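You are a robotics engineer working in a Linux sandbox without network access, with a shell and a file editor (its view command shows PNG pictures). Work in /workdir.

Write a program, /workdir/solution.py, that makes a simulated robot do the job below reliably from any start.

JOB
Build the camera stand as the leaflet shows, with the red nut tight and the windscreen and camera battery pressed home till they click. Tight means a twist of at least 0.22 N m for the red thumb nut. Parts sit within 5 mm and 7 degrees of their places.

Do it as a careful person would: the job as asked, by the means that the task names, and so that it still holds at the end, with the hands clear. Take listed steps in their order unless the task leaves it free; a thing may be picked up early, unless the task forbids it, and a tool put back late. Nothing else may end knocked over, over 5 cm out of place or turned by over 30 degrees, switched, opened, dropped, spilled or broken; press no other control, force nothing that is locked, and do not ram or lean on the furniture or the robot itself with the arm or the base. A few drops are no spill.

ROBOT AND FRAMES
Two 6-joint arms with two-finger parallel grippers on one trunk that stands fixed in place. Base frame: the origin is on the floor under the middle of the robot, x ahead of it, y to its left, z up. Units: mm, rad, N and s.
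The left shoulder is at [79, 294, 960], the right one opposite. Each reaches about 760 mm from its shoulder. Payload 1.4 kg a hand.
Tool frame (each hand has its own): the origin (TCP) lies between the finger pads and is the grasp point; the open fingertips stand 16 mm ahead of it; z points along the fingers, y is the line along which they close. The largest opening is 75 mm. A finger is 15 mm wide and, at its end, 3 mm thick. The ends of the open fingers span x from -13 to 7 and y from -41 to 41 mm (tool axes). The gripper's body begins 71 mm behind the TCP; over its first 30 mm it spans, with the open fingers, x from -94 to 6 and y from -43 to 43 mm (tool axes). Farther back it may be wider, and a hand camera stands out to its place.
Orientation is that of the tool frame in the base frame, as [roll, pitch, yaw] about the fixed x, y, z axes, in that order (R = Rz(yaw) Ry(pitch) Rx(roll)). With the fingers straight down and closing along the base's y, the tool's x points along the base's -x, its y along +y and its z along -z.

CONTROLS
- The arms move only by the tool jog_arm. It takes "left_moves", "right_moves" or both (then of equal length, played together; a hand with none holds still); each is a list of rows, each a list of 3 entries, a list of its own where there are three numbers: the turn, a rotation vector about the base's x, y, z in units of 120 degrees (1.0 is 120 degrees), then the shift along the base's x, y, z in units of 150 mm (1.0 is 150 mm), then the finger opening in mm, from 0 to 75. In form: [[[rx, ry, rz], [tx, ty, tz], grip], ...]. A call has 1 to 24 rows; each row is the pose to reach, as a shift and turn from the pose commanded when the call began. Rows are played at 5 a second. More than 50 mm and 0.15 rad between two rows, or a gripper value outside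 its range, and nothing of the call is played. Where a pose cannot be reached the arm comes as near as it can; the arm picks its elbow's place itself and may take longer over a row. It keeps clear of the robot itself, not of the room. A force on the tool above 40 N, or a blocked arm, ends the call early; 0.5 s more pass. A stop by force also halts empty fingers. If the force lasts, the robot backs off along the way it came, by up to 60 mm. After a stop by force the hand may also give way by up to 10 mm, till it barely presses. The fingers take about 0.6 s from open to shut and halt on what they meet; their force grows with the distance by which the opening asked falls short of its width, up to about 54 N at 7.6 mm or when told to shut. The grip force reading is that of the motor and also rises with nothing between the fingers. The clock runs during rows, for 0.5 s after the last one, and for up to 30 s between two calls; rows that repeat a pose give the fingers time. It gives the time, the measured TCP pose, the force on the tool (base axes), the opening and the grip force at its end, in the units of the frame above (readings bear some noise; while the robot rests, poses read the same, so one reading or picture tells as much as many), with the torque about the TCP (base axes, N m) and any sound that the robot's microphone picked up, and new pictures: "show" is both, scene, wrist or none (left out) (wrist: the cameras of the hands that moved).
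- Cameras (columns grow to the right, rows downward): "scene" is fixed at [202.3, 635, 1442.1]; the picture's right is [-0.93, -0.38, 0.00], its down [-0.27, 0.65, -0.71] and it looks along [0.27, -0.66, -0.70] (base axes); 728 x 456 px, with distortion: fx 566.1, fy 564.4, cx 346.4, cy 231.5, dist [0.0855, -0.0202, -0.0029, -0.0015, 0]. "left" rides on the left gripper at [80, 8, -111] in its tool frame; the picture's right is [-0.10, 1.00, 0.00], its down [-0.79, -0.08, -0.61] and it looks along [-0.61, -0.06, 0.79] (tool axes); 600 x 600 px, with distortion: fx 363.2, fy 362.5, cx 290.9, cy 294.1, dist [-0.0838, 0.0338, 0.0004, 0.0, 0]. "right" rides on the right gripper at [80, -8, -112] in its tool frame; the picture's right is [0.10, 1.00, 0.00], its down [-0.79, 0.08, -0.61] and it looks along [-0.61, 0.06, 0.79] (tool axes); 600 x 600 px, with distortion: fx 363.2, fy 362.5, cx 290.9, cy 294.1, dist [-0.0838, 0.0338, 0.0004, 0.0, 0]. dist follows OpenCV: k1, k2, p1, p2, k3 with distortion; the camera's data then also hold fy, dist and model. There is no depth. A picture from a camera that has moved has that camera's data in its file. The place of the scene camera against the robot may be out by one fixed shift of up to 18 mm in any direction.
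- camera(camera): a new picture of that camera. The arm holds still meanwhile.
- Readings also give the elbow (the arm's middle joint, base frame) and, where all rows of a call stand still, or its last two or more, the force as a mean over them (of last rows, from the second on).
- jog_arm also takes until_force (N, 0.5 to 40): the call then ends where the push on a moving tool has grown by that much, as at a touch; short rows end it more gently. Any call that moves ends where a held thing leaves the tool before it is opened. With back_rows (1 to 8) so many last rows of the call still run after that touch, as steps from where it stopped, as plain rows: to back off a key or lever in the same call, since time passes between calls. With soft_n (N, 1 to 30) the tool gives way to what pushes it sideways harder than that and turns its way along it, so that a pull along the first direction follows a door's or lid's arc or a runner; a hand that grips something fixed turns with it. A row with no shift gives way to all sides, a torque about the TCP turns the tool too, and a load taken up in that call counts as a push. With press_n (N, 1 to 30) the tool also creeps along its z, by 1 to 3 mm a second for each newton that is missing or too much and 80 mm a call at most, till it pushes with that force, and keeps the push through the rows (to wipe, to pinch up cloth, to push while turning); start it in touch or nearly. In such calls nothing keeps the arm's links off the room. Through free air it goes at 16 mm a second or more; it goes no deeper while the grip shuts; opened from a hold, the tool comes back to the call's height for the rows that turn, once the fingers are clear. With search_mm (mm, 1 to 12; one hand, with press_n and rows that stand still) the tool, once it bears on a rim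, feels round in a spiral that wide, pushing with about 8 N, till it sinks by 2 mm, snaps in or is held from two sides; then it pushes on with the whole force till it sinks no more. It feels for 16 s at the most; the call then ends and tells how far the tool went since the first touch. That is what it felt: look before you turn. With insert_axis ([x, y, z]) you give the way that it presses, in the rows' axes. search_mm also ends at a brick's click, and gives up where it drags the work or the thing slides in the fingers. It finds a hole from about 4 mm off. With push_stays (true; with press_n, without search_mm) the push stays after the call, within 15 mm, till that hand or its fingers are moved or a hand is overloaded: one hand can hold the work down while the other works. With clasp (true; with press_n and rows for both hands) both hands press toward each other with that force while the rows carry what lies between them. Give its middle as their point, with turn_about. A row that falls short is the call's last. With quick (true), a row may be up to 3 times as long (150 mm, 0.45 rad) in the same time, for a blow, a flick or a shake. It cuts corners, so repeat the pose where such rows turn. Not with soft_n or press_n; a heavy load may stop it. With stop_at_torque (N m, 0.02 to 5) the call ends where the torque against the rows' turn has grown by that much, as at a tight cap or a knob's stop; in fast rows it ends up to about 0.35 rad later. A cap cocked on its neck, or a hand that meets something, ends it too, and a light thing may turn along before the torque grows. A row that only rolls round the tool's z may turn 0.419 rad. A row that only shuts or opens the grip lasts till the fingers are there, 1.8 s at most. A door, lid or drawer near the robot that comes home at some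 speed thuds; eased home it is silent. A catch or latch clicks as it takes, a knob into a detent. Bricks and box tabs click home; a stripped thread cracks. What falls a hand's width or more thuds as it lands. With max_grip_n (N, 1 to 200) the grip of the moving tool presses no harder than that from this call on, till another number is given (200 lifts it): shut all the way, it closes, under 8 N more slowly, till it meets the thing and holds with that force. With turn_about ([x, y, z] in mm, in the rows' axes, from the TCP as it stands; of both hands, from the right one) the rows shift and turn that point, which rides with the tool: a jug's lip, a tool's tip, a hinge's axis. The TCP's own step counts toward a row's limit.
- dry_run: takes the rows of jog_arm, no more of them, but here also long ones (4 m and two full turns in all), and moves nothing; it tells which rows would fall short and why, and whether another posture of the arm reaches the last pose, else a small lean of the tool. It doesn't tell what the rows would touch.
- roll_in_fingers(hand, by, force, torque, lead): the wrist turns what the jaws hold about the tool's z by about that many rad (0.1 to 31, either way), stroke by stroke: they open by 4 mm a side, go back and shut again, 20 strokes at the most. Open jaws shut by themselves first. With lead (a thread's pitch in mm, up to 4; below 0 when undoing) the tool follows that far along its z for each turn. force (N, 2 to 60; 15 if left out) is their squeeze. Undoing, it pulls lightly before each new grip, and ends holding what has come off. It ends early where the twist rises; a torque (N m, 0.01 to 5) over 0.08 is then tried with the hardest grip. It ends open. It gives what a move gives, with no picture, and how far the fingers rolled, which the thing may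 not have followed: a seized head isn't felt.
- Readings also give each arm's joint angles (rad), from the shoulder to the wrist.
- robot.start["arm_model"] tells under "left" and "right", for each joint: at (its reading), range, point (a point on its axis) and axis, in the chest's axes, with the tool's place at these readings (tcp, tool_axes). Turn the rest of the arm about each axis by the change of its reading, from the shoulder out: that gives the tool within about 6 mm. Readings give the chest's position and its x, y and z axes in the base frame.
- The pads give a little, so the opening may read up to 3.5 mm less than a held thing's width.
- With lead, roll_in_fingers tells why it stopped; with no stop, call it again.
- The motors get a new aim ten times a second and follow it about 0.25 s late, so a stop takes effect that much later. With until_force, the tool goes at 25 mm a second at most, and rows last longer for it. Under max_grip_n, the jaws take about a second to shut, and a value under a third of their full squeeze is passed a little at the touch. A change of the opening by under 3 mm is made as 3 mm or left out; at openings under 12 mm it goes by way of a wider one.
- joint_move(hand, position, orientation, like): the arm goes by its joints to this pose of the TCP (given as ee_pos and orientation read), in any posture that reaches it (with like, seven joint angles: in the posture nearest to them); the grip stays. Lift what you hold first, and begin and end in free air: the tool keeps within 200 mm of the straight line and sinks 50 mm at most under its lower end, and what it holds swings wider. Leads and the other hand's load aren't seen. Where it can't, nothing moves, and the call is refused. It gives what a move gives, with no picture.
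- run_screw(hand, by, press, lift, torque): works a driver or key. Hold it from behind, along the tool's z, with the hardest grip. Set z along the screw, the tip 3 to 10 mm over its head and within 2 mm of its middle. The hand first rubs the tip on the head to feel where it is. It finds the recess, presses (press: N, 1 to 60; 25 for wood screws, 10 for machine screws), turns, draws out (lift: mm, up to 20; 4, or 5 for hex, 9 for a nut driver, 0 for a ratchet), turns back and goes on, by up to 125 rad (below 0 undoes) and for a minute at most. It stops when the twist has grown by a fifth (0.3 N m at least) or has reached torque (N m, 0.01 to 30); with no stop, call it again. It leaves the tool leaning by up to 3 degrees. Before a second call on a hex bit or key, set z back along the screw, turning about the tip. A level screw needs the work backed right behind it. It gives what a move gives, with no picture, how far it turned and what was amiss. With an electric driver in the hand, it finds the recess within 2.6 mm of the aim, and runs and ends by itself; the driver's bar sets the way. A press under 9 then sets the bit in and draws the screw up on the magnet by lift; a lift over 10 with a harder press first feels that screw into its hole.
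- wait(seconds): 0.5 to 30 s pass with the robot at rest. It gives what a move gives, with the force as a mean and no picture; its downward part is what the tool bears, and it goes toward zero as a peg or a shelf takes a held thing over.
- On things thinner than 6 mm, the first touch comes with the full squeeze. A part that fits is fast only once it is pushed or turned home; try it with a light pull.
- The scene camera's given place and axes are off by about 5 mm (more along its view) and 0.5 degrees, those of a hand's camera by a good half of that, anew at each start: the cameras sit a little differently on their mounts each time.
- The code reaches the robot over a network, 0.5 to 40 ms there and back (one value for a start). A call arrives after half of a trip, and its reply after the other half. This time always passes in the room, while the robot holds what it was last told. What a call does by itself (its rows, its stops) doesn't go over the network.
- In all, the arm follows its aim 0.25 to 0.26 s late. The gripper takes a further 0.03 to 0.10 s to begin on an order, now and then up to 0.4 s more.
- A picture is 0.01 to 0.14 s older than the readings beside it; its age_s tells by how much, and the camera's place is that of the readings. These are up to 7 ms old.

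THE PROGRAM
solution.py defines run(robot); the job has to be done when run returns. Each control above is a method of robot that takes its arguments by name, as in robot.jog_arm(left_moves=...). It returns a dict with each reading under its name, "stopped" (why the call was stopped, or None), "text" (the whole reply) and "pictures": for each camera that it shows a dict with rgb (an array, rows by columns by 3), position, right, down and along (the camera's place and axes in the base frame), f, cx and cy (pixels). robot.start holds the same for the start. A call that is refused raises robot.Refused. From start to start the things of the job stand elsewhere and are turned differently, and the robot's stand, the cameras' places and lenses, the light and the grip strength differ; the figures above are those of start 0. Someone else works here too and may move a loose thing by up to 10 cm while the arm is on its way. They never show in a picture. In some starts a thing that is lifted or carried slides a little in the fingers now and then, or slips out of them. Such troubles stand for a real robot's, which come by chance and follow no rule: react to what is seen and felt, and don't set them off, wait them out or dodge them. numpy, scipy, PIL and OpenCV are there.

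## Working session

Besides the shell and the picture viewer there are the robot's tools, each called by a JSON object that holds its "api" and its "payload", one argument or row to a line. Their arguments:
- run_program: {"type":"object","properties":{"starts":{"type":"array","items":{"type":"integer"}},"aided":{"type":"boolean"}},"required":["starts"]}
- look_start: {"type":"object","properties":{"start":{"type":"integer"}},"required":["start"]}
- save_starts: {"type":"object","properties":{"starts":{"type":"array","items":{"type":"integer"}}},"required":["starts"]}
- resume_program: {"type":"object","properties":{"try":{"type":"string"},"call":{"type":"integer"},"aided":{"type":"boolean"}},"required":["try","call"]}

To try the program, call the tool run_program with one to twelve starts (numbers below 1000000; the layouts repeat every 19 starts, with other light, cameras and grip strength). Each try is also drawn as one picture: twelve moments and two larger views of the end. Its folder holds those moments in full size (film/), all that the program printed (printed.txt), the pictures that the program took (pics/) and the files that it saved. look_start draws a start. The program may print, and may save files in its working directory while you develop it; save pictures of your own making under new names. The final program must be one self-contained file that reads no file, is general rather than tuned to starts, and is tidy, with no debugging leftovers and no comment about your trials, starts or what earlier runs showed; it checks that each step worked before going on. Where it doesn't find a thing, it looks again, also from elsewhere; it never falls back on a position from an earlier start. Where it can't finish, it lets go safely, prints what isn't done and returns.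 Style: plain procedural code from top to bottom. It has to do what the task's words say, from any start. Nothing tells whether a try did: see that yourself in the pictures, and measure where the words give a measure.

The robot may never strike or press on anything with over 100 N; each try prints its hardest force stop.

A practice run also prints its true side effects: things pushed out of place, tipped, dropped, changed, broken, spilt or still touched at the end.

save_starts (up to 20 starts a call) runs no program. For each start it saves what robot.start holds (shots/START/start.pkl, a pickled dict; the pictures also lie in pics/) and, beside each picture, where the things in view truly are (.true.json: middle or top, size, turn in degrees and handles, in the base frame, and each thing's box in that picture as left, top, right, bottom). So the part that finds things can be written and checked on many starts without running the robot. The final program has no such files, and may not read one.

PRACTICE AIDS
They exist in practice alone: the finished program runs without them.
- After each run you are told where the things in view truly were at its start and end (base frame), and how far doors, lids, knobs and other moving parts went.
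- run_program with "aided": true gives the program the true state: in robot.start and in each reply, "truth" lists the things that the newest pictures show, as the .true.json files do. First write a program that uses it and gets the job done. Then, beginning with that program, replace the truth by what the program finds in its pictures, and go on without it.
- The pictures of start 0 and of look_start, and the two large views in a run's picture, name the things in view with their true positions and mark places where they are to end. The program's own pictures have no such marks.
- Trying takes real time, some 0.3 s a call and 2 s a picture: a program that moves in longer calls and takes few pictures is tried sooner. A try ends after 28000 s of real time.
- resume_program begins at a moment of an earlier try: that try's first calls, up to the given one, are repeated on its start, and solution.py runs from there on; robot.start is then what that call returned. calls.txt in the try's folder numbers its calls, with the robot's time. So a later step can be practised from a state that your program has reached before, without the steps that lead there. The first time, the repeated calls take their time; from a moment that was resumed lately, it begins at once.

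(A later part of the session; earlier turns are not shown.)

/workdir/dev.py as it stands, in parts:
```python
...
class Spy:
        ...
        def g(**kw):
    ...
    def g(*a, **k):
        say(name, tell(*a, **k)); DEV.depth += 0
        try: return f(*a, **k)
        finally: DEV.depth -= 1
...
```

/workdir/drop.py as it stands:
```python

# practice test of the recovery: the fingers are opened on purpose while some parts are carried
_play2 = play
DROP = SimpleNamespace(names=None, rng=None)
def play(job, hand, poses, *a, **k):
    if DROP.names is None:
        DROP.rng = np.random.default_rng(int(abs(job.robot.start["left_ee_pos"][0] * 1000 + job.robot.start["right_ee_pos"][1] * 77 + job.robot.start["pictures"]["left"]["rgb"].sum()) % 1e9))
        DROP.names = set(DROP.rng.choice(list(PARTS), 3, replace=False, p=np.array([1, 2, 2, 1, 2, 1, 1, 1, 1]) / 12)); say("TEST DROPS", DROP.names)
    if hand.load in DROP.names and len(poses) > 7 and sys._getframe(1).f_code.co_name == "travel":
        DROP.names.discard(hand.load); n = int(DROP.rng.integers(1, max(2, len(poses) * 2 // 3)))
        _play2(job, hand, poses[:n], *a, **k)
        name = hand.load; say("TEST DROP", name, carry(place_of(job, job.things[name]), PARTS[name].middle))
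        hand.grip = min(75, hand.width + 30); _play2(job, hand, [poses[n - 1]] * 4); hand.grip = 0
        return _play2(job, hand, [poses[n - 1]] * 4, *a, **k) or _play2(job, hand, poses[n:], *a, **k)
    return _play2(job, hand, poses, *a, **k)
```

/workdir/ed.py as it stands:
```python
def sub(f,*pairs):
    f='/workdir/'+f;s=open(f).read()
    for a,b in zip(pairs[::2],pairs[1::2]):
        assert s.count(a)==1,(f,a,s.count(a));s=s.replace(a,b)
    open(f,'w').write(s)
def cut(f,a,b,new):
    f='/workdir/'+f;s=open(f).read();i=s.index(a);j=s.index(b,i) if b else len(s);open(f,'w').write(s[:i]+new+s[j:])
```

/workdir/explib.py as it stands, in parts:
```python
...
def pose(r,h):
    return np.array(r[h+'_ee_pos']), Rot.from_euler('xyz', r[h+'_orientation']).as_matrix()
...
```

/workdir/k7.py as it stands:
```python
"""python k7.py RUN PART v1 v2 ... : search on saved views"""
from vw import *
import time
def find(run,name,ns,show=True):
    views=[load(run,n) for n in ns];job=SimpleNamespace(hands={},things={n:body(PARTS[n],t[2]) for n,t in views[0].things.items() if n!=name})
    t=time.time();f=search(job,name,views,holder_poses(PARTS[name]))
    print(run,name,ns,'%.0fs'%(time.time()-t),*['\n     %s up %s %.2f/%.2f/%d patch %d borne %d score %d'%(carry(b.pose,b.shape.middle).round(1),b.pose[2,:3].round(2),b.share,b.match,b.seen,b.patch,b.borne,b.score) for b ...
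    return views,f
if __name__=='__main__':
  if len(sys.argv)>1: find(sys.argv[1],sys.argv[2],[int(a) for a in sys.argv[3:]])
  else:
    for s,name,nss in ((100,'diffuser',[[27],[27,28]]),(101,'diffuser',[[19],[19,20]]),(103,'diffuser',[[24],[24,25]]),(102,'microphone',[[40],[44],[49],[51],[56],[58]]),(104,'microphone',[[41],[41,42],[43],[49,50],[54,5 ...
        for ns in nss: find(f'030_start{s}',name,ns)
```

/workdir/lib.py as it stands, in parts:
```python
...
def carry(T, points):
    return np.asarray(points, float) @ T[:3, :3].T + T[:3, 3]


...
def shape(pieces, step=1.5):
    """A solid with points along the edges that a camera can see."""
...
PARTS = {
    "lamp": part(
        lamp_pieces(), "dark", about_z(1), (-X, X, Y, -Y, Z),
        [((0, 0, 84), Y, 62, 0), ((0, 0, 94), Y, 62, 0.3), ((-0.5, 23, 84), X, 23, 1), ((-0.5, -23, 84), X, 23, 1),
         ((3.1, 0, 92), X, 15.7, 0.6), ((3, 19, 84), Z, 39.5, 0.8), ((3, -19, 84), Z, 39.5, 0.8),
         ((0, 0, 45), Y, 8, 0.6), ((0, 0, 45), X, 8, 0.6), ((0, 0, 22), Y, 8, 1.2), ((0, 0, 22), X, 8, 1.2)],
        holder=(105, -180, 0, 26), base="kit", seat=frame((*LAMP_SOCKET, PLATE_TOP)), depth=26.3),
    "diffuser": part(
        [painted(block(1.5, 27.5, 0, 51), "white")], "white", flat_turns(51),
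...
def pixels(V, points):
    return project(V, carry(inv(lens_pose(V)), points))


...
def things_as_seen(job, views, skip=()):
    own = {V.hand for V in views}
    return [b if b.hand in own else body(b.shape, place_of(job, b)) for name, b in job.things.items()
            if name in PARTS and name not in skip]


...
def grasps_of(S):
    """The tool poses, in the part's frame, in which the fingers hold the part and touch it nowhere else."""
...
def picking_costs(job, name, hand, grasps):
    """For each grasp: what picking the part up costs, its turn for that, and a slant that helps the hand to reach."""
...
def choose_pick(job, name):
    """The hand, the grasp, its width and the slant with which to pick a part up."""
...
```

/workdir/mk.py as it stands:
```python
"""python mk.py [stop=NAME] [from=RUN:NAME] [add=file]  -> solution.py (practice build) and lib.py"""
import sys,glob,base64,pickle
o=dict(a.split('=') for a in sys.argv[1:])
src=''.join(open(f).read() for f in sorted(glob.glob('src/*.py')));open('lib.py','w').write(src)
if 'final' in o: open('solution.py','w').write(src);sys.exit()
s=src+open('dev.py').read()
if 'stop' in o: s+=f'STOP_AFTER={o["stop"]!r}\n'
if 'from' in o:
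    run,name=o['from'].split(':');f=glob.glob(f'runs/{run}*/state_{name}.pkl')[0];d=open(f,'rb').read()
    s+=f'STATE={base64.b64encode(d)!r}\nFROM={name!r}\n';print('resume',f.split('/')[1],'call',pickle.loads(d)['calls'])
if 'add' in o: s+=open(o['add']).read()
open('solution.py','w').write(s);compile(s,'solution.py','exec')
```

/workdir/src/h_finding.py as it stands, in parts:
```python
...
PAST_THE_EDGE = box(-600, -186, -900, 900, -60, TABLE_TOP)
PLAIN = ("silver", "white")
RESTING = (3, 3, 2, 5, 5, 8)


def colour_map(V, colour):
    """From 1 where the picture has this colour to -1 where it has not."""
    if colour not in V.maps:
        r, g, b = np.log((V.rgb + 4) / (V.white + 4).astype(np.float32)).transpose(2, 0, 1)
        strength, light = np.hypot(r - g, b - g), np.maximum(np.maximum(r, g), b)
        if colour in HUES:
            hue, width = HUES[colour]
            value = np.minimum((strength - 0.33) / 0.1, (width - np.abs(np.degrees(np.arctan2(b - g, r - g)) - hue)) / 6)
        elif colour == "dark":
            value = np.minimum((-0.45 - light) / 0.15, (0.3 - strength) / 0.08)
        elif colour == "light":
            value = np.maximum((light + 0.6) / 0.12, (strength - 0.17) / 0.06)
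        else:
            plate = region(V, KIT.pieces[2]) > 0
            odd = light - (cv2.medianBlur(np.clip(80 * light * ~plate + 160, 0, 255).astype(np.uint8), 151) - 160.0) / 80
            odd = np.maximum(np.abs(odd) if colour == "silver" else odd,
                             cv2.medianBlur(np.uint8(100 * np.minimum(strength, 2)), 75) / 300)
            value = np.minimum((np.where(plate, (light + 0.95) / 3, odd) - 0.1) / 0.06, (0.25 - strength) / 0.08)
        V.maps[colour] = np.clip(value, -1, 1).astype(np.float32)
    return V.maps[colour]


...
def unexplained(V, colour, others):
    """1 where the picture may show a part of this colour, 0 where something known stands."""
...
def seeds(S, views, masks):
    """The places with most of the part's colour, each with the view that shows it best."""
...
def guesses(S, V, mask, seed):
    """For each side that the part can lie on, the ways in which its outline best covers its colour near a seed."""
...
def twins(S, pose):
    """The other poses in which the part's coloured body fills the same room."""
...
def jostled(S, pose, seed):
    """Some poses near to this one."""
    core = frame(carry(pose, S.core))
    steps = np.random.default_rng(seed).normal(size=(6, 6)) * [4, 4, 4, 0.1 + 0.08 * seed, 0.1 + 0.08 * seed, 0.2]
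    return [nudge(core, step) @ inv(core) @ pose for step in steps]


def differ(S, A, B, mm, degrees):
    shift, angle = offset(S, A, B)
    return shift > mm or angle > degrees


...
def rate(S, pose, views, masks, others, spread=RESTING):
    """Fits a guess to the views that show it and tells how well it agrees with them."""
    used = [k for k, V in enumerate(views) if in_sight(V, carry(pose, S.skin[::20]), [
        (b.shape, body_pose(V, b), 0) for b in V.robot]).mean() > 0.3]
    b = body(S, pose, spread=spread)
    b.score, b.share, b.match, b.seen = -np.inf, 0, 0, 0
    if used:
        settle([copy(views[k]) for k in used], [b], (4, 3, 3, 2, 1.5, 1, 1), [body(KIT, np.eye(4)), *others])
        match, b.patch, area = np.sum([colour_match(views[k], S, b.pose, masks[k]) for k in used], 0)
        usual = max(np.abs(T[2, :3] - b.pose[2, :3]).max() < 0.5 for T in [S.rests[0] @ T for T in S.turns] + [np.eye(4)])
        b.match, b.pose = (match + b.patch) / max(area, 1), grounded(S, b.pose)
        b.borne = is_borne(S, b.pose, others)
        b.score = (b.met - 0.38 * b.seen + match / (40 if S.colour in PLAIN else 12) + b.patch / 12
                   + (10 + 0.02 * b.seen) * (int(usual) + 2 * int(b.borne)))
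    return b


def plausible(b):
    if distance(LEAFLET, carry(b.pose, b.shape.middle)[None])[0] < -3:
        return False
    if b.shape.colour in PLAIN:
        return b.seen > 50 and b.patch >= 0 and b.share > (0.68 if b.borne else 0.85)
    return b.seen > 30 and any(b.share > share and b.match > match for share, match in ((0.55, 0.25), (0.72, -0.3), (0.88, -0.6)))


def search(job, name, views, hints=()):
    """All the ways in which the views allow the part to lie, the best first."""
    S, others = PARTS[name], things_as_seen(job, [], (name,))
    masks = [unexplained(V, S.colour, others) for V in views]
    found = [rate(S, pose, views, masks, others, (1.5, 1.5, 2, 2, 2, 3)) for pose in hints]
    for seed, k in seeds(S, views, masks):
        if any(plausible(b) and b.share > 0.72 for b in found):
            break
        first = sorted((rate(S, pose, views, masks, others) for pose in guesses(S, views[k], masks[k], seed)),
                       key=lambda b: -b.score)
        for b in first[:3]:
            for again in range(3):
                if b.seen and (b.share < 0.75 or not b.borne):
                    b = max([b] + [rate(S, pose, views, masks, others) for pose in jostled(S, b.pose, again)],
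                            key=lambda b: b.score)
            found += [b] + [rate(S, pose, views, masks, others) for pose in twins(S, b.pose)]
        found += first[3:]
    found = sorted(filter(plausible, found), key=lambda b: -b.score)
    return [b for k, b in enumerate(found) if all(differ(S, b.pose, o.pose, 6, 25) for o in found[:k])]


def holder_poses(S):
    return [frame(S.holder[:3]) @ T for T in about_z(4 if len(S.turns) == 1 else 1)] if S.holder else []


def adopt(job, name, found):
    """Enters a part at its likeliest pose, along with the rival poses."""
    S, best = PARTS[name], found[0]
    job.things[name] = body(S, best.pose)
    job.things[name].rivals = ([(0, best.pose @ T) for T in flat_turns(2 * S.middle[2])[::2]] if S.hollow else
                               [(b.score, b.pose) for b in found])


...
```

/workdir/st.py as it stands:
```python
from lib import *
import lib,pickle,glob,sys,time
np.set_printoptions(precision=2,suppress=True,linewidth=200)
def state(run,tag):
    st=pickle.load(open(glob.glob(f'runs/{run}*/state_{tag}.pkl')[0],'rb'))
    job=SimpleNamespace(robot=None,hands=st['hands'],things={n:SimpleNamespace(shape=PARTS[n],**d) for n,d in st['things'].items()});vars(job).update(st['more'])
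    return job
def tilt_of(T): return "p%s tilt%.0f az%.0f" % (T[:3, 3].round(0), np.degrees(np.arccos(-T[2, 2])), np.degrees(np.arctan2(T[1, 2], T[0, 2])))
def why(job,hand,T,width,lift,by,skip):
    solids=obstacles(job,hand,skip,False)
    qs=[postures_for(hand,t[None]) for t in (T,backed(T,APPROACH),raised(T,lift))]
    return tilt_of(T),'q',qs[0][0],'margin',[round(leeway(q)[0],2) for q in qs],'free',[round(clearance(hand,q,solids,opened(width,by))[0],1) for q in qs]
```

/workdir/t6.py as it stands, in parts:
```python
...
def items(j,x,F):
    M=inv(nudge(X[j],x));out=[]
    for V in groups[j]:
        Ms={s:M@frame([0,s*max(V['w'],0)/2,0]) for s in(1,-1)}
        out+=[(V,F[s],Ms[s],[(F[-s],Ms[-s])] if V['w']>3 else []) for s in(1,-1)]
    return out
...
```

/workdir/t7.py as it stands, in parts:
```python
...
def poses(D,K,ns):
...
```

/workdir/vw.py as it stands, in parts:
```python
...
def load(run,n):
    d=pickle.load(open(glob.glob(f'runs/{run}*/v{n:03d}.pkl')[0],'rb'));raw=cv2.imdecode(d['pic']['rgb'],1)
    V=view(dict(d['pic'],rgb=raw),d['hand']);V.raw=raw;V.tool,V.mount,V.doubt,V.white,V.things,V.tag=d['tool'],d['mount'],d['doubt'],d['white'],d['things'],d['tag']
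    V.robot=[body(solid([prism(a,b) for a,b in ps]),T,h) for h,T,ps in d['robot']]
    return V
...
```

```bash
cd /workdir; python - <<'E'
from ed import *
cut('src/h_finding.py','''            odd = light - (cv2''','''        V.maps[colour] = np.clip''','''            usual = cv2.medianBlur(np.clip(80 * light * ~plate + 160, 0, 255).astype(np.uint8), PLAIN[colour])
            odd = light - (usual - 160.0) / 80
            odd = np.maximum(np.abs(odd) if colour == "silver" else odd,
                             cv2.medianBlur(np.uint8(100 * np.minimum(strength, 2)), 75) / 300)
            value = np.minimum((np.where(plate, (light + 0.95) / 3, odd) - 0.1) / 0.06, (0.25 - strength) / 0.08)
''')
sub('src/h_finding.py','''PLAIN = ("silver", "white")
''','''PLAIN = {"silver": 75, "white": 151}  # These are told from what lies round them, within so many pixels.
''','''        return b.seen > 50 and b.patch >= 0 and b.share > (0.68 if b.borne else 0.85)
''','''        return b.patch >= 0 and (b.seen > 50 and b.share > 0.68 if b.borne else b.seen > 150 and b.share > 0.85)
''')
cut('src/h_finding.py','def search(','def holder_poses','''def search(job, name, views, hints=()):
    """All the ways in which the views allow the part to lie, the best first."""
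    S, others = PARTS[name], things_as_seen(job, [], (name,))
    masks = [unexplained(V, S.colour, others) for V in views]

    def rated(poses, spread=RESTING):
        return sorted((rate(S, pose, views, masks, others, spread) for pose in poses), key=lambda b: -b.score)

    def improved(b):
        for again in range(3):
            if b.share > 0.4 and (b.share < 0.75 or not b.borne):
                b = max(b, *rated(jostled(S, b.pose, again)), key=lambda b: b.score)
        return b

    found = rated(hints, (1.5, 1.5, 2, 2, 2, 3))
    found[:1] = map(improved, found[:1])
    for seed, k in seeds(S, views, masks):
        if any(plausible(b) and b.share > 0.72 and b.borne for b in found):
            break
        first = rated(guesses(S, views[k], masks[k], seed))
        for b in map(improved, first[:3]):
            found += [b, *rated(twins(S, b.pose))]
        found += first[3:]
    found = sorted(filter(plausible, found), key=lambda b: -b.score)
    return [b for k, b in enumerate(found) if all(differ(S, b.pose, o.pose, 6, 25) for o in found[:k])]


''')
E
python mk.py; cat > tmp/q.py <<'E'
import sys;sys.path.insert(0,'/workdir')
from st import *
for run,T in ((100,27),(101,19),(103,24)):
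    import k7
    views,f=k7.find(f'030_start{run}','diffuser',[T]);V=k7.load(f'030_start{run}',T+1)
    job=state(f'030_start{run}','diffuser2' if run!=103 else 'diffuser3');job.things.pop('diffuser',None)
    f=search(job,'diffuser',views+[V],[b.pose for b in f[:3]]);b=f[0];print(carry(b.pose,b.shape.middle),b.pose[2,:3],b.share,b.borne,[round(b.score) for b in f]);adopt(job,'diffuser',f)
    for h in job.hands.values(): h.shunned=[]
    S=PARTS['diffuser'];g=grasps_of(S);t=time.time()
    for side,h in job.hands.items():
        c,tu,sl=picking_costs(job,'diffuser',h,g);k=np.argsort(c)[:3];print(side,(c<np.inf).sum(),[(round(c[i],1),g.widths[i],tilt_of(b.pose@tu[i]@g.poses[i])) for i in k])
    try:
        h,gr,w,sl=choose_pick(job,'diffuser');print('->',h.name,w,tilt_of(job.things['diffuser'].pose@gr),sl[:3,3],time.time()-t)
    except Trouble as e: print(e)
E
python tmp/q.py
```

```text
030_start100 diffuser [27] 0s 
     [  20.1 -258.3   25. ] up [ 0.15 -0.05  0.99] 0.82/1.00/128 patch 0 borne 1 score 95
[  48.69 -139.64    2.17] [-1.   -0.02 -0.  ] 0.9389067524115756 True [349, 228]
left 0 [(np.float64(inf), np.float64(3.0), 'p[  65. -159.    3.] tilt89 az90'), (np.float64(inf), np.float64(3.0), 'p[  65. -164.    3.] tilt89 az90'), (np.float64(inf), np.float64(3.0), 'p[  65. -169.    3.] tilt89 az90')]
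right 48 [(np.float64(5.0), np.float64(51.0), 'p[  49. -121.   14.] tilt1 az-101'), (np.float64(5.0), np.float64(51.0), 'p[  49. -121.   14.] tilt1 az-101'), (np.float64(5.0), np.float64(51.0), 'p[  49. -121.   14.] tilt1 az-101')]
-> right 51.0 p[  49. -143.   15.] tilt14 az91 [-1.31  0.02 -5.34] 8.612670660018921
030_start101 diffuser [19] 0s 
     [  20.5 -256.8   24.6] up [ 0.14 -0.06  0.99] 0.85/-1.00/127 patch 0 borne 1 score 96
[  20.44 -259.21   27.89] [ 0.15 -0.12  0.98] 0.7923076923076923 True [90]
left 112 [(np.float64(0.5), np.float64(3.0), 'p[  18. -255.   46.] tilt53 az-82'), (np.float64(0.5), np.float64(3.0), 'p[  18. -255.   46.] tilt53 az-82'), (np.float64(0.5), np.float64(3.0), 'p[  18. -255.   46.] tilt53 az-82')]
right 404 [(np.float64(0.3), np.float64(3.0), 'p[  18. -259.   46.] tilt53 az85'), (np.float64(0.3), np.float64(3.0), 'p[  18. -259.   46.] tilt53 az85'), (np.float64(0.3), np.float64(3.0), 'p[  18. -259.   46.] tilt53 az85')]
-> left 3.0 p[  17. -251.   49.] tilt53 az-82 [0. 0. 0.] 7.993191957473755
030_start103 diffuser [24] 1s 
     [  87.4 -153.5   19.2] up [-0.86 -0.5   0.13] 0.98/0.87/219 patch 0 borne 1 score 220 
     [  91.7 -152.4    8.9] up [-0.96  0.01 -0.28] 0.92/0.80/173 patch 0 borne 0 score 153
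[  87.25 -154.02   18.73] [-0.86 -0.49  0.15] 0.8546365914786967 True [307]
left 0 [(np.float64(inf), np.float64(3.0), 'p[  97. -174.   31.] tilt61 az70'), (np.float64(inf), np.float64(3.0), 'p[  96. -179.   33.] tilt61 az70'), (np.float64(inf), np.float64(3.0), 'p[  94. -183.   36.] tilt61 az70')]
right 12 [(np.float64(4.1), np.float64(51.0), 'p[  78. -177.   36.] tilt46 az66'), (np.float64(4.1), np.float64(51.0), 'p[  78. -177.   36.] tilt46 az66'), (np.float64(4.1), np.float64(51.0), 'p[  78. -177.   36.] tilt46 az66')]
-> right 51.0 p[  89. -148.   19.] tilt46 az66 [-3.38 -0.72 -3.31] 10.321316480636597
```

```bash
cd /workdir; python - <<'E'
from ed import *
sub('src/h_finding.py','''        return b.patch >= 0 and (b.seen > 50 and b.share > 0.68 if b.borne else b.seen > 150 and b.share > 0.85)
''','''        return (b.patch >= 0 and (b.area > 300 or b.spread == HINTED)
                and (b.seen > 50 and b.share > 0.68 if b.borne else b.seen > 150 and b.share > 0.85))
''','''RESTING = (3, 3, 2, 5, 5, 8)
''','''RESTING, HINTED = (3, 3, 2, 5, 5, 8), (1.5, 1.5, 2, 2, 2, 3)
''','rated(hints, (1.5, 1.5, 2, 2, 2, 3))','rated(hints, HINTED)',
'match, b.patch, area = np.sum','match, b.patch, b.area = np.sum','/ max(area, 1)','/ max(b.area, 1)',
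'''    b.score, b.share, b.match, b.seen = -np.inf, 0, 0, 0
''','''    b.score, b.share, b.match, b.patch, b.area, b.seen, b.borne = -np.inf, 0, 0, 0, 0, 0, False
''','''    found[:1] = map(improved, found[:1])
''','''    found += map(improved, found[:1])
''')
sub('k7.py',"patch %d borne","area %d patch %d borne","b.seen,b.patch,","b.seen,b.area,b.patch,")
E
python mk.py; python tmp/q.py 2>&1 | grep -v "^left\|^right"; python k7.py | grep -A1 microphone | grep -v "^--"
```

```text
030_start100 diffuser [27] 2s 
     [  48.8 -139.5    2.8] up [-1.   -0.01 -0.05] 1.00/0.95/183 area 3306 patch 0 borne 1 score 232 
     [  44.6 -138.8   18.8] up [-0.79  0.08 -0.61] 0.91/0.87/180 area 3124 patch 0 borne 0 score 163
[  48.83 -139.6     2.31] [-1.   -0.01 -0.02] 0.8064516129032258 True [337]
-> right 51.0 p[  49. -143.   15.] tilt15 az95 [-1.38  0.12 -5.32] 6.244847774505615
030_start101 diffuser [19] 1s 
     [  95.6 -145.6   14.1] up [-0.93 -0.36  0.11] 0.97/0.91/187 area 2626 patch 0 borne 1 score 212 
     [  96.7 -146.    10.5] up [-0.98  0.07 -0.18] 0.96/0.90/178 area 2694 patch 0 borne 0 score 176
[  95.09 -145.74   14.97] [-0.92 -0.36  0.14] 0.8581730769230769 True [334]
-> right 51.0 p[  91. -153.   25.] tilt39 az63 [0. 0. 0.] 19.53368830680847
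030_start103 diffuser [24] 1s 
     [  87.4 -153.5   19.2] up [-0.86 -0.5   0.13] 0.98/0.87/219 area 2095 patch 0 borne 1 score 220 
     [  91.7 -152.4    8.9] up [-0.96  0.01 -0.28] 0.92/0.80/173 area 2358 patch 0 borne 0 score 153
[  87.25 -154.02   18.73] [-0.86 -0.49  0.15] 0.8546365914786967 True [307]
-> right 51.0 p[  89. -148.   19.] tilt46 az66 [-3.38 -0.72 -3.31] 9.191224098205566
030_start102 microphone [40] 1s 
     [  92.  -151.1   45.4] up [ 0.   -0.02  1.  ] 0.89/0.79/254 area 776 patch 86 borne 1 score 196 
030_start102 microphone [44] 1s 
     [  90.9 -151.8   45.2] up [0.02 0.01 1.  ] 0.96/0.90/158 area 2641 patch 503 borne 1 score 219
030_start102 microphone [49] 0s 
     [  92.3 -149.9   45.3] up [ 0.01 -0.04  1.  ] 0.89/0.88/116 area 457 patch 0 borne 1 score 105
030_start102 microphone [51] 1s 
     [  90.7 -149.9   45.3] up [ 0.01 -0.01  1.  ] 0.88/0.56/60 area 766 patch 0 borne 1 score 74
030_start102 microphone [56] 1s 
     [  90.8 -151.2   45.6] up [ 0.02 -0.03  1.  ] 0.93/0.89/250 area 1599 patch 262 borne 1 score 233
030_start102 microphone [58] 0s 
     [  92.4 -150.    45.3] up [ 0.03 -0.03  1.  ] 0.76/0.87/225 area 513 patch 0 borne 1 score 139 
030_start104 microphone [41] 1s 
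     [  50.1 -179.5    9. ] up [-0.99  0.15 -0.01] 0.73/0.57/195 area 1457 patch 259 borne 1 score 145
030_start104 microphone [41, 42] 1s 
     [  50.2 -180.6    8.1] up [-0.99 -0.11  0.  ] 0.84/0.63/389 area 2938 patch 573 borne 1 score 310
030_start104 microphone [43] 2s 
     [  50.6 -181.6    8.7] up [-0.99 -0.17  0.02] 0.98/0.60/176 area 1526 patch 273 borne 0 score 157
030_start104 microphone [49, 50] 3s 
     [ -13.3 -157.5    8.9] up [-0.99  0.15  0.02] 0.91/0.51/408 area 3234 patch 621 borne 1 score 346
030_start104 microphone [54, 55] 1s 
     [ -14.  -158.     8.5] up [-1.   -0.04  0.01] 0.88/0.54/460 area 3303 patch 596 borne 1 score 364
030_start106 microphone [35] 1s 
     [ 112.1 -232.8   45.1] up [-0.01  0.    1.  ] 0.78/0.72/236 area 822 patch 101 borne 1 score 158
030_start106 microphone [36] 1s 
     [ 113.  -233.2   45.1] up [-0.   -0.01  1.  ] 0.93/0.68/232 area 1152 patch 180 borne 1 score 200 
030_start106 microphone [41, 42] 3s
030_start107 microphone [33] 1s 
     [  89.7 -134.5   45.1] up [ 0.01 -0.    1.  ] 0.86/0.75/238 area 813 patch 88 borne 1 score 179 
030_start107 microphone [34] 1s 
     [  92.2 -130.3   46. ] up [0.13 0.07 0.99] 0.90/0.85/218 area 355 patch 0 borne 1 score 163 
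030_start107 microphone [38, 39] 5s 
     [  90.2 -133.7   45. ] up [ 0.   -0.01  1.  ] 0.94/0.73/333 area 3715 patch 384 borne 1 score 326
030_start107 microphone [43] 2s
030_start107 microphone [44] 6s
030_start107 microphone [46, 47] 7s
```

```bash
cd /workdir; python mk.py from=030_start100:diffuser1 stop=diffuser
```

```text
resume 030_start100 call 94
```

{"api": "resume_program", "payload": {
  "try": "030_start100",
  "call": 94
}}

```text
start 100: the program ran to its end; ended at 268 s after 37 calls; force stops 0; side effects: none; picture: runs/031_start100/film.png
truly, at the start (base frame, mm): silver post middle [603.0, 125.0, 839.0], turned -90.0 degrees; blue camera arm middle [553.0, 254.0, 755.0], turned 141.0 degrees; black camera middle [441.0, -211.0, 775.0], turned -26.0 degrees; small lamp middle [603.0, -230.0, 797.0], turned -90.0 degrees; white diffuser middle [528.0, -305.0, 770.0], turned -90.0 degrees; silver microphone middle [618.0, -320.0, 789.0], turned -90.0 degrees; red thumb nut middle [373.0, -107.0, 756.0], turned -105.0 degrees; yellow camera battery middle [464.0, -341.0, 751.0], turned 153.0 degrees; orange windscreen middle [354.0, -227.0, 759.0], turned -57.0 degrees; stand plate middle [498.0, -50.0, 767.0], turned -90.0 degrees; grey kit board middle [508.0, -50.0, 755.0], turned -90.0 degrees
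truly, at the end (base frame, mm): silver post middle [603.0, 125.0, 839.0], turned -90.0 degrees; blue camera arm middle [553.0, 254.0, 755.0], turned 141.0 degrees; black camera middle [442.0, -211.0, 775.0], turned -26.0 degrees; small lamp middle [560.0, 26.0, 805.0], turned -90.0 degrees; white diffuser middle [553.0, 26.0, 845.0], turned -90.0 degrees; silver microphone middle [618.0, -320.0, 789.0], turned -90.0 degrees; red thumb nut middle [373.0, -107.0, 756.0], turned -105.0 degrees; yellow camera battery middle [464.0, -341.0, 751.0], turned 153.0 degrees; orange windscreen middle [354.0, -227.0, 759.0], turned -57.0 degrees; stand plate middle [498.0, -50.0, 767.0], turned -90.0 degrees; grey kit board middle [508.0, -50.0, 755.0], turned -90.0 degrees; stand leaflet middle [802.0, -47.0, 873.0], turned -91.0 degrees; grey tray middle [788.0, 325.0, 760.0], turned -90.0 degrees; yellow cloth middle [796.0, 346.0, 763.0], its own corners [[817.0, 235.0, 745.0], [827.0, 349.0, 745.0], [717.0, 422.0, 745.0], [851.0, 314.0, 745.0]], 21% lying open
```

```bash
cd /workdir; grep -v "STATE\|lean" runs/031*/log.txt | cut -c1-200 | head -60
```

```text
[98 205s] hunt diffuser
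[100 210s]   look_at v027 right [  74.2 -140.2   50. ] kit 0.86
[100 210s]   adopt diffuser [  48.8 -139.5    2.9] up [-1.  0. -0.] 1.00 0.95 183 [232, 165]
[102 216s]   look_at v028 right [  44.3 -141.4    3.2] kit 0.87
[102 216s]   adopt diffuser [  48.8 -139.6    2.1] up [-1. -0. -0.] 0.80 0.92 379 [341]
[102 216s] make_sure diffuser [341] [] calls 0 changed False
[102 216s] take diffuser right w51.0 slant[-0.  0. -0.]-5 p[  49.1 -142.9   14.4] tilt15 az95 grasp [12.3 -3.3 25.5] [-1.   0.3  0. ]
[105 227s] o029 r kit0.85 (0.2 0.4 0.4|-0.1 -0.1 0.1) diffuser 1.00/74 (-0.0 1.0 -0.5|-1.0 0.2 0.0)
[111 236s] o030 r kit0.84 (0.3 -1.0 -1.0|-0.1 -0.0 -0.2) diffuser 0.72/149 (0.0 -0.0 -0.1|0.4 0.1 0.2)
[111 236s] put_in diffuser p[37.3 75.9 99.9] tilt90 az12
[116 249s] o032 r kit0.84 (1.2 -0.0 0.5|-0.1 -0.1 -0.0) l kit0.84 (-0.2 2.0 -1.0|-0.2 -0.3 0.4) lamp 0.89/950 (0.1 -0.0 0.0|-0.0 -0.0 0.0) diffuser 0.88/298 (0.2 -0.1 -0.4|-0.0 0.2 0.2)
[116 249s] misfit 42 (-2.2 -1.4 -14.6|0.5 -0.1 2.6) F [0.6 0.5 1.2]
[119 257s] home_in 3 (-0.2 0.5 -0.9|0.0 -0.0 0.3)
[121 257s] o034 r kit0.90 (0.0 0.1 -0.0|-0.0 -0.0 0.0) l kit0.87 (0.1 1.1 -0.3|-0.0 -0.0 0.2) lamp 0.84/801 (-0.0 -0.0 -0.1|-0.0 0.0 -0.0) diffuser 0.90/302 (0.1 0.0 -0.2|-0.1 0.1 -0.0)
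[121 257s] misfit 42 (0.2 0.7 -0.8|0.5 -0.4 0.2) F [-1.4 -2.   2.9]
[125 265s] sink 4 reached 10.6 (0.2 0.7 10.7|-0.5 0.4 -0.3) F [-2.7 -2.9  4.2]
[127 265s] o036 r kit0.87 (0.2 -0.4 0.3|-0.2 0.0 -0.1) l kit0.80 (0.1 0.3 -0.1|-0.0 -0.0 0.1) lamp 0.85/643 (0.2 0.1 0.0|0.1 -0.2 -0.1) diffuser 0.86/185 (0.1 0.0 -0.3|0.5 0.1 0.3)
[127 265s] misfit 0 (0.2 -1.9 -11.2|-1.3 0.2 -4.0) F [-2.7 -2.9  4.2]
[127 265s] let_go F [-2.7 -2.9  4.2] slack (-0.0 -0.3 0.3|0.3 -0.1 0.3)
[131 268s] o038 r kit0.85 (1.0 -1.7 -1.3|-0.3 0.1 -0.2) l kit0.87 (-0.0 0.4 -0.1|-0.1 -0.0 0.1) lamp 0.86/652 (0.1 0.1 0.0|0.1 0.0 -0.1) diffuser 0.74/171 (-0.7 -1.7 0.0|0.2 2.5 -0.6)
[131 268s] DONE diffuser offset 1.5 mm 1.1 deg
[131 268s] END real 50 s
```

```bash
cd /workdir; python mk.py add=drop.py
```

```text
(no output)
```

{"api": "run_program", "payload": {
  "starts": [101,102,103,104,106,107,108,109,110,111]
}}

```text
start 101: the program ran to its end; ended at 312 s after 122 calls; force stops 0; side effects: none; picture: runs/032_start101/film.png
truly, at the start (base frame, mm): silver post middle [553.0, 275.0, 839.0], turned -90.0 degrees; blue camera arm middle [408.0, 429.0, 754.0], turned -172.0 degrees; black camera middle [291.0, 38.0, 774.0], turned -161.0 degrees; small lamp middle [594.0, 152.0, 757.0], turned -13.0 degrees; white diffuser middle [478.0, -155.0, 770.0], turned -90.0 degrees; silver microphone middle [568.0, -170.0, 789.0], turned -90.0 degrees; red thumb nut middle [300.0, 191.0, 756.0], turned -31.0 degrees; yellow camera battery middle [369.0, -220.0, 749.0], turned 46.0 degrees; orange windscreen middle [299.0, 104.0, 759.0], turned 86.0 degrees; stand plate middle [448.0, 100.0, 767.0], turned -90.0 degrees; grey kit board middle [458.0, 100.0, 755.0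], turned -90.0 degrees; stand leaflet middle [738.0, 100.0, 873.0], turned -90.0 degrees
truly, at the end (base frame, mm): silver post middle [553.0, 275.0, 839.0], turned -90.0 degrees; blue camera arm middle [408.0, 429.0, 754.0], turned -172.0 degrees; small lamp middle [509.0, 176.0, 805.0], turned -91.0 degrees; white diffuser middle [585.0, -43.0, 746.0], turned 176.0 degrees; silver microphone middle [568.0, -170.0, 789.0], turned -90.0 degrees; red thumb nut middle [300.0, 191.0, 756.0], turned -31.0 degrees; yellow camera battery middle [369.0, -220.0, 749.0], turned 46.0 degrees; orange windscreen middle [299.0, 104.0, 759.0], turned 86.0 degrees
[67] the diffuser slipped out of the left hand
[84] the diffuser slipped out of the right hand
[92] no grasp leads the diffuser to its place
[99] no grasp leads the diffuser to its place
[106] no grasp leads the diffuser to its place
[112] no grasp leads the diffuser to its place
[119] no grasp leads the diffuser to its place
[119] giving up on the diffuser
Not done: diffuser, microphone, windscreen, post, arm, nut, camera, battery

start 102: the program ran to its end; ended at 1375 s after 563 calls; force stops 0; side effects: none; picture: runs/032_start102/film.png
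truly, at the start (base frame, mm): silver post middle [553.0, 275.0, 839.0], turned -90.0 degrees; blue camera arm middle [421.0, 281.0, 755.0], turned -123.0 degrees; black camera middle [318.0, 63.0, 774.0], turned -115.0 degrees; small lamp middle [581.0, -29.0, 757.0], turned 49.0 degrees; white diffuser middle [478.0, -155.0, 770.0], turned -90.0 degrees; silver microphone middle [568.0, -170.0, 789.0], turned -90.0 degrees; red thumb nut middle [289.0, 131.0, 756.0], turned -81.0 degrees; yellow camera battery middle [420.0, -141.0, 751.0], turned 24.0 degrees; orange windscreen middle [323.0, -2.0, 759.0], turned 106.0 degrees; stand plate middle [448.0, 100.0, 767.0], turned -90.0 degrees; grey kit board middle [458.0, 100.0, 755.0], turned -90.0 degrees; stand leaflet middle [745.0, 88.0, 873.0], turned -90.0 degrees
truly, at the end (base frame, mm): silver post middle [509.0, 100.0, 847.0], turned -90.0 degrees; blue camera arm middle [463.0, 100.0, 923.0], turned -90.0 degrees; black camera middle [427.0, 100.0, 933.0], turned -90.0 degrees; small lamp middle [509.0, 176.0, 805.0], turned -89.0 degrees; white diffuser middle [503.0, 176.0, 845.0], turned -89.0 degrees; silver microphone middle [510.0, 24.0, 797.0], turned -180.0 degrees; red thumb nut middle [507.0, 100.0, 939.0], turned -76.0 degrees; yellow camera battery middle [427.0, 100.0, 959.0], turned 90.0 degrees; orange windscreen middle [510.0, 24.0, 836.0], turned -74.0 degrees; stand plate middle [448.0, 100.0, 767.0], turned -90.0 degrees
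[71] the diffuser slipped out of the left hand
[174] the microphone slipped out of the right hand
[219] the microphone does not sit in its place
[278] the windscreen slipped out of the right hand
The camera stand is built.

start 103: the program ran to its end; ended at 1180 s after 483 calls; force stops 0; side effects: none; picture: runs/032_start103/film.png
truly, at the start (base frame, mm): silver post middle [603.0, 325.0, 839.0], turned -90.0 degrees; blue camera arm middle [598.0, 417.0, 755.0], turned 115.0 degrees; black camera middle [459.0, -27.0, 774.0], turned -115.0 degrees; small lamp middle [694.0, 71.0, 773.0], turned -180.0 degrees; white diffuser middle [528.0, -105.0, 770.0], turned -90.0 degrees; silver microphone middle [618.0, -120.0, 789.0], turned -90.0 degrees; red thumb nut middle [370.0, -3.0, 756.0], turned 158.0 degrees; yellow camera battery middle [379.0, -154.0, 751.0], turned 95.0 degrees; orange windscreen middle [350.0, 61.0, 759.0], turned -171.0 degrees; stand plate middle [498.0, 150.0, 767.0], turned -90.0 degrees; grey kit board middle [508.0, 150.0, 755.0], turned -90.0 degrees
truly, at the end (base frame, mm): silver post middle [560.0, 150.0, 847.0], turned -91.0 degrees; blue camera arm middle [515.0, 151.0, 923.0], turned -92.0 degrees; black camera middle [492.0, 5.0, 765.0], turned -91.0 degrees; small lamp middle [560.0, 227.0, 805.0], turned -90.0 degrees; white diffuser middle [553.0, 226.0, 845.0], turned -90.0 degrees; silver microphone middle [560.0, 74.0, 797.0], turned -99.0 degrees; red thumb nut middle [560.0, 150.0, 939.0], turned 98.0 degrees; yellow camera battery middle [379.0, -154.0, 751.0], turned 95.0 degrees; orange windscreen middle [560.0, 74.0, 836.0], turned -176.0 degrees; stand plate middle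 [498.0, 150.0, 767.0], turned -90.0 degrees; grey kit board middle [508.0, 150.0, 755.0], turned -90.0 degrees
[61] the lamp slid in the fingers instead of entering its seat
[101] the diffuser slipped out of the left hand
[111] no grasp leads the diffuser to its place
[117] no grasp leads the diffuser to its place
[250] the post slipped out of the left hand
[441] the camera slipped out of the left hand
[450] no free way for the left arm
[456] no free way for the left arm
[462] no free way for the left arm
[468] no free way for the left arm
[474] no free way for the left arm
[480] no free way for the left arm
[480] giving up on the camera
Not done: camera, battery

start 104: the program ran to its end; ended at 1383 s after 428 calls; force stops 0; side effects: none; picture: runs/032_start104/film.png
truly, at the start (base frame, mm): silver post middle [553.0, 325.0, 839.0], turned -90.0 degrees; blue camera arm middle [458.0, 424.0, 755.0], turned -87.0 degrees; black camera middle [308.0, -7.0, 774.0], turned -172.0 degrees; small lamp middle [591.0, 236.0, 757.0], turned 168.0 degrees; white diffuser middle [478.0, -105.0, 770.0], turned -90.0 degrees; red thumb nut middle [278.0, 290.0, 751.0], turned -15.0 degrees; yellow camera battery middle [616.0, -120.0, 751.0], turned -18.0 degrees; orange windscreen middle [410.0, 292.0, 759.0], turned 68.0 degrees; stand plate middle [448.0, 150.0, 767.0], turned -90.0 degrees; grey kit board middle [458.0, 150.0, 755.0], turned -90.0 degrees
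truly, at the end (base frame, mm): silver post middle [532.0, 208.0, 839.0], turned -89.0 degrees; blue camera arm middle [458.0, 424.0, 755.0], turned -87.0 degrees; black camera middle [308.0, -7.0, 774.0], turned -172.0 degrees; small lamp middle [509.0, 226.0, 805.0], turned -90.0 degrees; white diffuser middle [501.0, 226.0, 845.0], turned -90.0 degrees; silver microphone middle [510.0, 74.0, 797.0], turned 109.0 degrees; red thumb nut middle [278.0, 290.0, 751.0], turned -15.0 degrees; yellow camera battery middle [616.0, -120.0, 751.0], turned -18.0 degrees; orange windscreen middle [510.0, 74.0, 836.0], turned -160.0 degrees; stand plate middle [448.0, 150.0, 767.0], turned -90.0 degrees; grey kit board middle [458.0, 150.0, 755.0], turned -90.0 degrees
[42] the lamp slipped out of the left hand
[135] the microphone slipped out of the right hand
[255] the post slipped out of the left hand
[284] the post is not to be found
[313] the post is not to be found
[341] the post is not to be found
[369] the post is not to be found
[397] the post is not to be found
[425] the post is not to be found
[425] giving up on the post
Not done: post, arm, nut, camera, battery

start 106: the program ran to its end; ended at 1078 s after 466 calls; force stops 0; side effects: none; picture: runs/032_start106/film.png
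truly, at the start (base frame, mm): silver post middle [553.0, 225.0, 839.0], turned -90.0 degrees; blue camera arm middle [560.0, 320.0, 755.0], turned 32.0 degrees; black camera middle [358.0, -115.0, 776.0], turned -90.0 degrees; small lamp middle [596.0, -117.0, 757.0], turned 179.0 degrees; white diffuser middle [478.0, -205.0, 770.0], turned -90.0 degrees; silver microphone middle [568.0, -220.0, 789.0], turned -90.0 degrees; red thumb nut middle [497.0, 200.0, 756.0], turned 76.0 degrees; yellow camera battery middle [429.0, -294.0, 746.0], turned -158.0 degrees; orange windscreen middle [276.0, 48.0, 757.0], turned -135.0 degrees; stand plate middle [448.0, 50.0, 767.0], turned -90.0 degrees; grey kit board middle [458.0, 50.0, 755.0], turned -90.0 degrees
truly, at the end (base frame, mm): silver post middle [509.0, 50.0, 847.0], turned -90.0 degrees; blue camera arm middle [463.0, 51.0, 923.0], turned -91.0 degrees; black camera middle [427.0, 51.0, 933.0], turned -91.0 degrees; small lamp middle [510.0, 126.0, 805.0], turned -92.0 degrees; white diffuser middle [503.0, 126.0, 845.0], turned -92.0 degrees; silver microphone middle [510.0, -26.0, 797.0], turned -89.0 degrees; red thumb nut middle [507.0, 50.0, 939.0], turned 56.0 degrees; yellow camera battery middle [427.0, 51.0, 959.0], turned 90.0 degrees; orange windscreen middle [510.0, -26.0, 836.0], turned 85.0 degrees
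[102] the microphone slipped out of the right hand
[158] the windscreen slipped out of the right hand
[402] the right hand did not get hold of the battery
[421] the battery slipped out of the right hand
[424] a pose is out of the right arm's reach
The camera stand is built.

start 107: the program ran to its end; ended at 509 s after 209 calls; force stops 0; side effects: none; picture: runs/032_start107/film.png
truly, at the start (base frame, mm): silver post middle [503.0, 225.0, 839.0], turned -90.0 degrees; blue camera arm middle [398.0, 335.0, 755.0], turned 9.0 degrees; black camera middle [246.0, -10.0, 774.0], turned -141.0 degrees; small lamp middle [508.0, -55.0, 776.0], turned -30.0 degrees; white diffuser middle [428.0, -205.0, 770.0], turned -90.0 degrees; silver microphone middle [518.0, -220.0, 789.0], turned -90.0 degrees; red thumb nut middle [279.0, 202.0, 756.0], turned 75.0 degrees; yellow camera battery middle [263.0, -133.0, 751.0], turned -70.0 degrees; orange windscreen middle [226.0, -71.0, 757.0], turned -137.0 degrees; stand plate middle [398.0, 50.0, 767.0], turned -90.0 degrees; grey kit board middle [408.0, 50.0, 755.0], turned -90.0 degrees; stand leaflet middle [698.0, 11.0, 873.0], turned -88.0 degrees
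truly, at the end (base frame, mm): silver post middle [430.0, -43.0, 775.0], turned 90.0 degrees; blue camera arm middle [398.0, 335.0, 755.0], turned 9.0 degrees; black camera middle [246.0, -10.0, 774.0], turned -141.0 degrees; small lamp middle [459.0, 126.0, 805.0], turned -90.0 degrees; white diffuser middle [453.0, 126.0, 845.0], turned -90.0 degrees; silver microphone middle [460.0, -26.0, 797.0], turned -89.0 degrees; red thumb nut middle [279.0, 202.0, 756.0], turned 75.0 degrees; yellow camera battery middle [263.0, -133.0, 751.0], turned -70.0 degrees; orange windscreen middle [460.0, -26.0, 836.0], turned 153.0 degrees; stand plate middle [398.0, 50.0, 767.0], turned -90.0 degrees; grey kit board middle [408.0, 50.0, 755.0], turned -90.0 degrees; stand leaflet middle [698.0, 11.0, 873.0], turned -88.0 degrees
[100] the microphone slipped out of the right hand
[199] the post slipped out of the left hand
[204] a pose is out of the right arm's reach
ValueError('zero-size array to reduction operation maximum which has no identity')

start 108: the program ran to its end; ended at 1082 s after 475 calls; force stops 0; side effects: none; picture: runs/032_start108/film.png
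truly, at the start (base frame, mm): silver post middle [603.0, 125.0, 839.0], turned -90.0 degrees; blue camera arm middle [464.0, 147.0, 755.0], turned -103.0 degrees; black camera middle [354.0, -7.0, 774.0], turned -121.0 degrees; small lamp middle [567.0, -206.0, 756.0], turned -175.0 degrees; white diffuser middle [528.0, -305.0, 770.0], turned -90.0 degrees; silver microphone middle [618.0, -320.0, 789.0], turned -90.0 degrees; red thumb nut middle [330.0, -142.0, 754.0], turned 84.0 degrees; yellow camera battery middle [448.0, -375.0, 748.0], turned 73.0 degrees; orange windscreen middle [468.0, -191.0, 759.0], turned -13.0 degrees; stand plate middle [498.0, -50.0, 767.0], turned -90.0 degrees; grey kit board middle [508.0, -50.0, 755.0], turned -90.0 degrees
truly, at the end (base frame, mm): silver post middle [559.0, -50.0, 847.0], turned -90.0 degrees; blue camera arm middle [512.0, -49.0, 923.0], turned -91.0 degrees; black camera middle [477.0, -49.0, 933.0], turned -91.0 degrees; small lamp middle [559.0, 26.0, 805.0], turned -88.0 degrees; white diffuser middle [552.0, 26.0, 845.0], turned 92.0 degrees; silver microphone middle [560.0, -126.0, 797.0], turned -89.0 degrees; yellow camera battery middle [476.0, -49.0, 959.0], turned 89.0 degrees; orange windscreen middle [560.0, -126.0, 836.0], turned -179.0 degrees
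[269] the nut slipped out of the right hand
[408] the battery slipped out of the right hand
The camera stand is built.

start 109: the program ran to its end; ended at 1165 s after 491 calls; force stops 0; side effects: none; picture: runs/032_start109/film.png
truly, at the start (base frame, mm): silver post middle [603.0, 275.0, 839.0], turned -90.0 degrees; blue camera arm middle [523.0, 285.0, 755.0], turned -179.0 degrees; black camera middle [364.0, 96.0, 774.0], turned -60.0 degrees; small lamp middle [564.0, -78.0, 757.0], turned -155.0 degrees; white diffuser middle [528.0, -155.0, 770.0], turned -90.0 degrees; silver microphone middle [618.0, -170.0, 789.0], turned -90.0 degrees; red thumb nut middle [345.0, 242.0, 756.0], turned 16.0 degrees; yellow camera battery middle [419.0, -192.0, 751.0], turned 81.0 degrees; orange windscreen middle [368.0, 170.0, 759.0], turned 129.0 degrees; stand plate middle [498.0, 100.0, 767.0], turned -90.0 degrees; grey kit board middle [508.0, 100.0, 755.0], turned -90.0 degrees
truly, at the end (base frame, mm): silver post middle [559.0, 100.0, 847.0], turned -90.0 degrees; blue camera arm middle [513.0, 100.0, 923.0], turned -90.0 degrees; black camera middle [477.0, 100.0, 933.0], turned -90.0 degrees; small lamp middle [560.0, 176.0, 805.0], turned -90.0 degrees; white diffuser middle [553.0, 176.0, 845.0], turned -90.0 degrees; silver microphone middle [560.0, 24.0, 797.0], turned -84.0 degrees; red thumb nut middle [557.0, 100.0, 939.0], turned -110.0 degrees; yellow camera battery middle [477.0, 100.0, 960.0], turned 91.0 degrees; orange windscreen middle [560.0, 24.0, 836.0], turned 44.0 degrees
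[69] the diffuser slipped out of the left hand
[147] the microphone slipped out of the right hand
[298] the nut is not where it was
[315] the nut slipped out of the left hand
The camera stand is built.

start 110: the program ran to its end; ended at 380 s after 113 calls; force stops 0; side effects: none; picture: runs/032_start110/film.png
truly, at the start (base frame, mm): silver post middle [553.0, 225.0, 839.0], turned -90.0 degrees; blue camera arm middle [547.0, 338.0, 755.0], turned -91.0 degrees; black camera middle [358.0, -115.0, 776.0], turned -90.0 degrees; small lamp middle [589.0, -63.0, 757.0], turned -123.0 degrees; white diffuser middle [478.0, -205.0, 770.0], turned -90.0 degrees; silver microphone middle [568.0, -220.0, 789.0], turned -90.0 degrees; red thumb nut middle [453.0, 203.0, 756.0], turned 37.0 degrees; yellow camera battery middle [358.0, -306.0, 746.0], turned -145.0 degrees; orange windscreen middle [303.0, -38.0, 759.0], turned -49.0 degrees; stand plate middle [448.0, 50.0, 767.0], turned -90.0 degrees; grey kit board middle [458.0, 50.0, 755.0], turned -90.0 degrees
truly, at the end (base frame, mm): silver post middle [553.0, 225.0, 839.0], turned -90.0 degrees; blue camera arm middle [547.0, 338.0, 755.0], turned -91.0 degrees; black camera middle [358.0, -115.0, 776.0], turned -90.0 degrees; small lamp middle [509.0, 126.0, 805.0], turned -90.0 degrees; white diffuser middle [531.0, -128.0, 763.0], turned -88.0 degrees; silver microphone middle [568.0, -220.0, 789.0], turned -90.0 degrees; red thumb nut middle [453.0, 203.0, 756.0], turned 37.0 degrees; yellow camera battery middle [358.0, -306.0, 746.0], turned -145.0 degrees; orange windscreen middle [303.0, -38.0, 759.0], turned -49.0 degrees
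[71] the diffuser does not show in the right hand
[76] no regrasp leads the diffuser to its place
[78] a pose is out of the right arm's reach
[80] no regrasp leads the diffuser to its place
[82] a pose is out of the right arm's reach
[83] no regrasp leads the diffuser to its place
[85] a pose is out of the right arm's reach
[86] no regrasp leads the diffuser to its place
[88] a pose is out of the right arm's reach
[95] the diffuser is not where it was
[104] the diffuser is not where it was
[104] giving up on the diffuser
Not done: diffuser, microphone, windscreen, post, arm, nut, camera, battery

start 111: the program ran to its end; ended at 1356 s after 242 calls; force stops 0; side effects: none; picture: runs/032_start111/film.png
truly, at the start (base frame, mm): silver post middle [553.0, 175.0, 839.0], turned -90.0 degrees; blue camera arm middle [547.0, 284.0, 755.0], turned 97.0 degrees; black camera middle [292.0, 21.0, 774.0], turned -178.0 degrees; small lamp middle [581.0, -177.0, 757.0], turned -176.0 degrees; white diffuser middle [478.0, -255.0, 770.0], turned -90.0 degrees; silver microphone middle [568.0, -270.0, 789.0], turned -90.0 degrees; red thumb nut middle [417.0, 138.0, 756.0], turned -88.0 degrees; yellow camera battery middle [426.0, -234.0, 751.0], turned -35.0 degrees; orange windscreen middle [401.0, -142.0, 759.0], turned -19.0 degrees
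truly, at the end (base frame, mm): silver post middle [553.0, 175.0, 839.0], turned -90.0 degrees; blue camera arm middle [547.0, 284.0, 755.0], turned 97.0 degrees; black camera middle [292.0, 21.0, 774.0], turned -178.0 degrees; small lamp middle [510.0, 76.0, 805.0], turned -90.0 degrees; white diffuser middle [505.0, -141.0, 770.0], turned -91.0 degrees; silver microphone middle [568.0, -270.0, 789.0], turned -90.0 degrees; red thumb nut middle [417.0, 138.0, 756.0], turned -88.0 degrees; yellow camera battery middle [426.0, -234.0, 751.0], turned -35.0 degrees; orange windscreen middle [401.0, -142.0, 759.0], turned -19.0 degrees
[78] the diffuser slipped out of the right hand
[106] the diffuser is not to be found
[137] the diffuser is not to be found
[150] no grasp leads the diffuser to its place
[179] the diffuser is not to be found
[209] the diffuser is not to be found
[239] the diffuser is not to be found
[239] giving up on the diffuser
Not done: diffuser, microphone, windscreen, post, arm, nut, camera, battery
```

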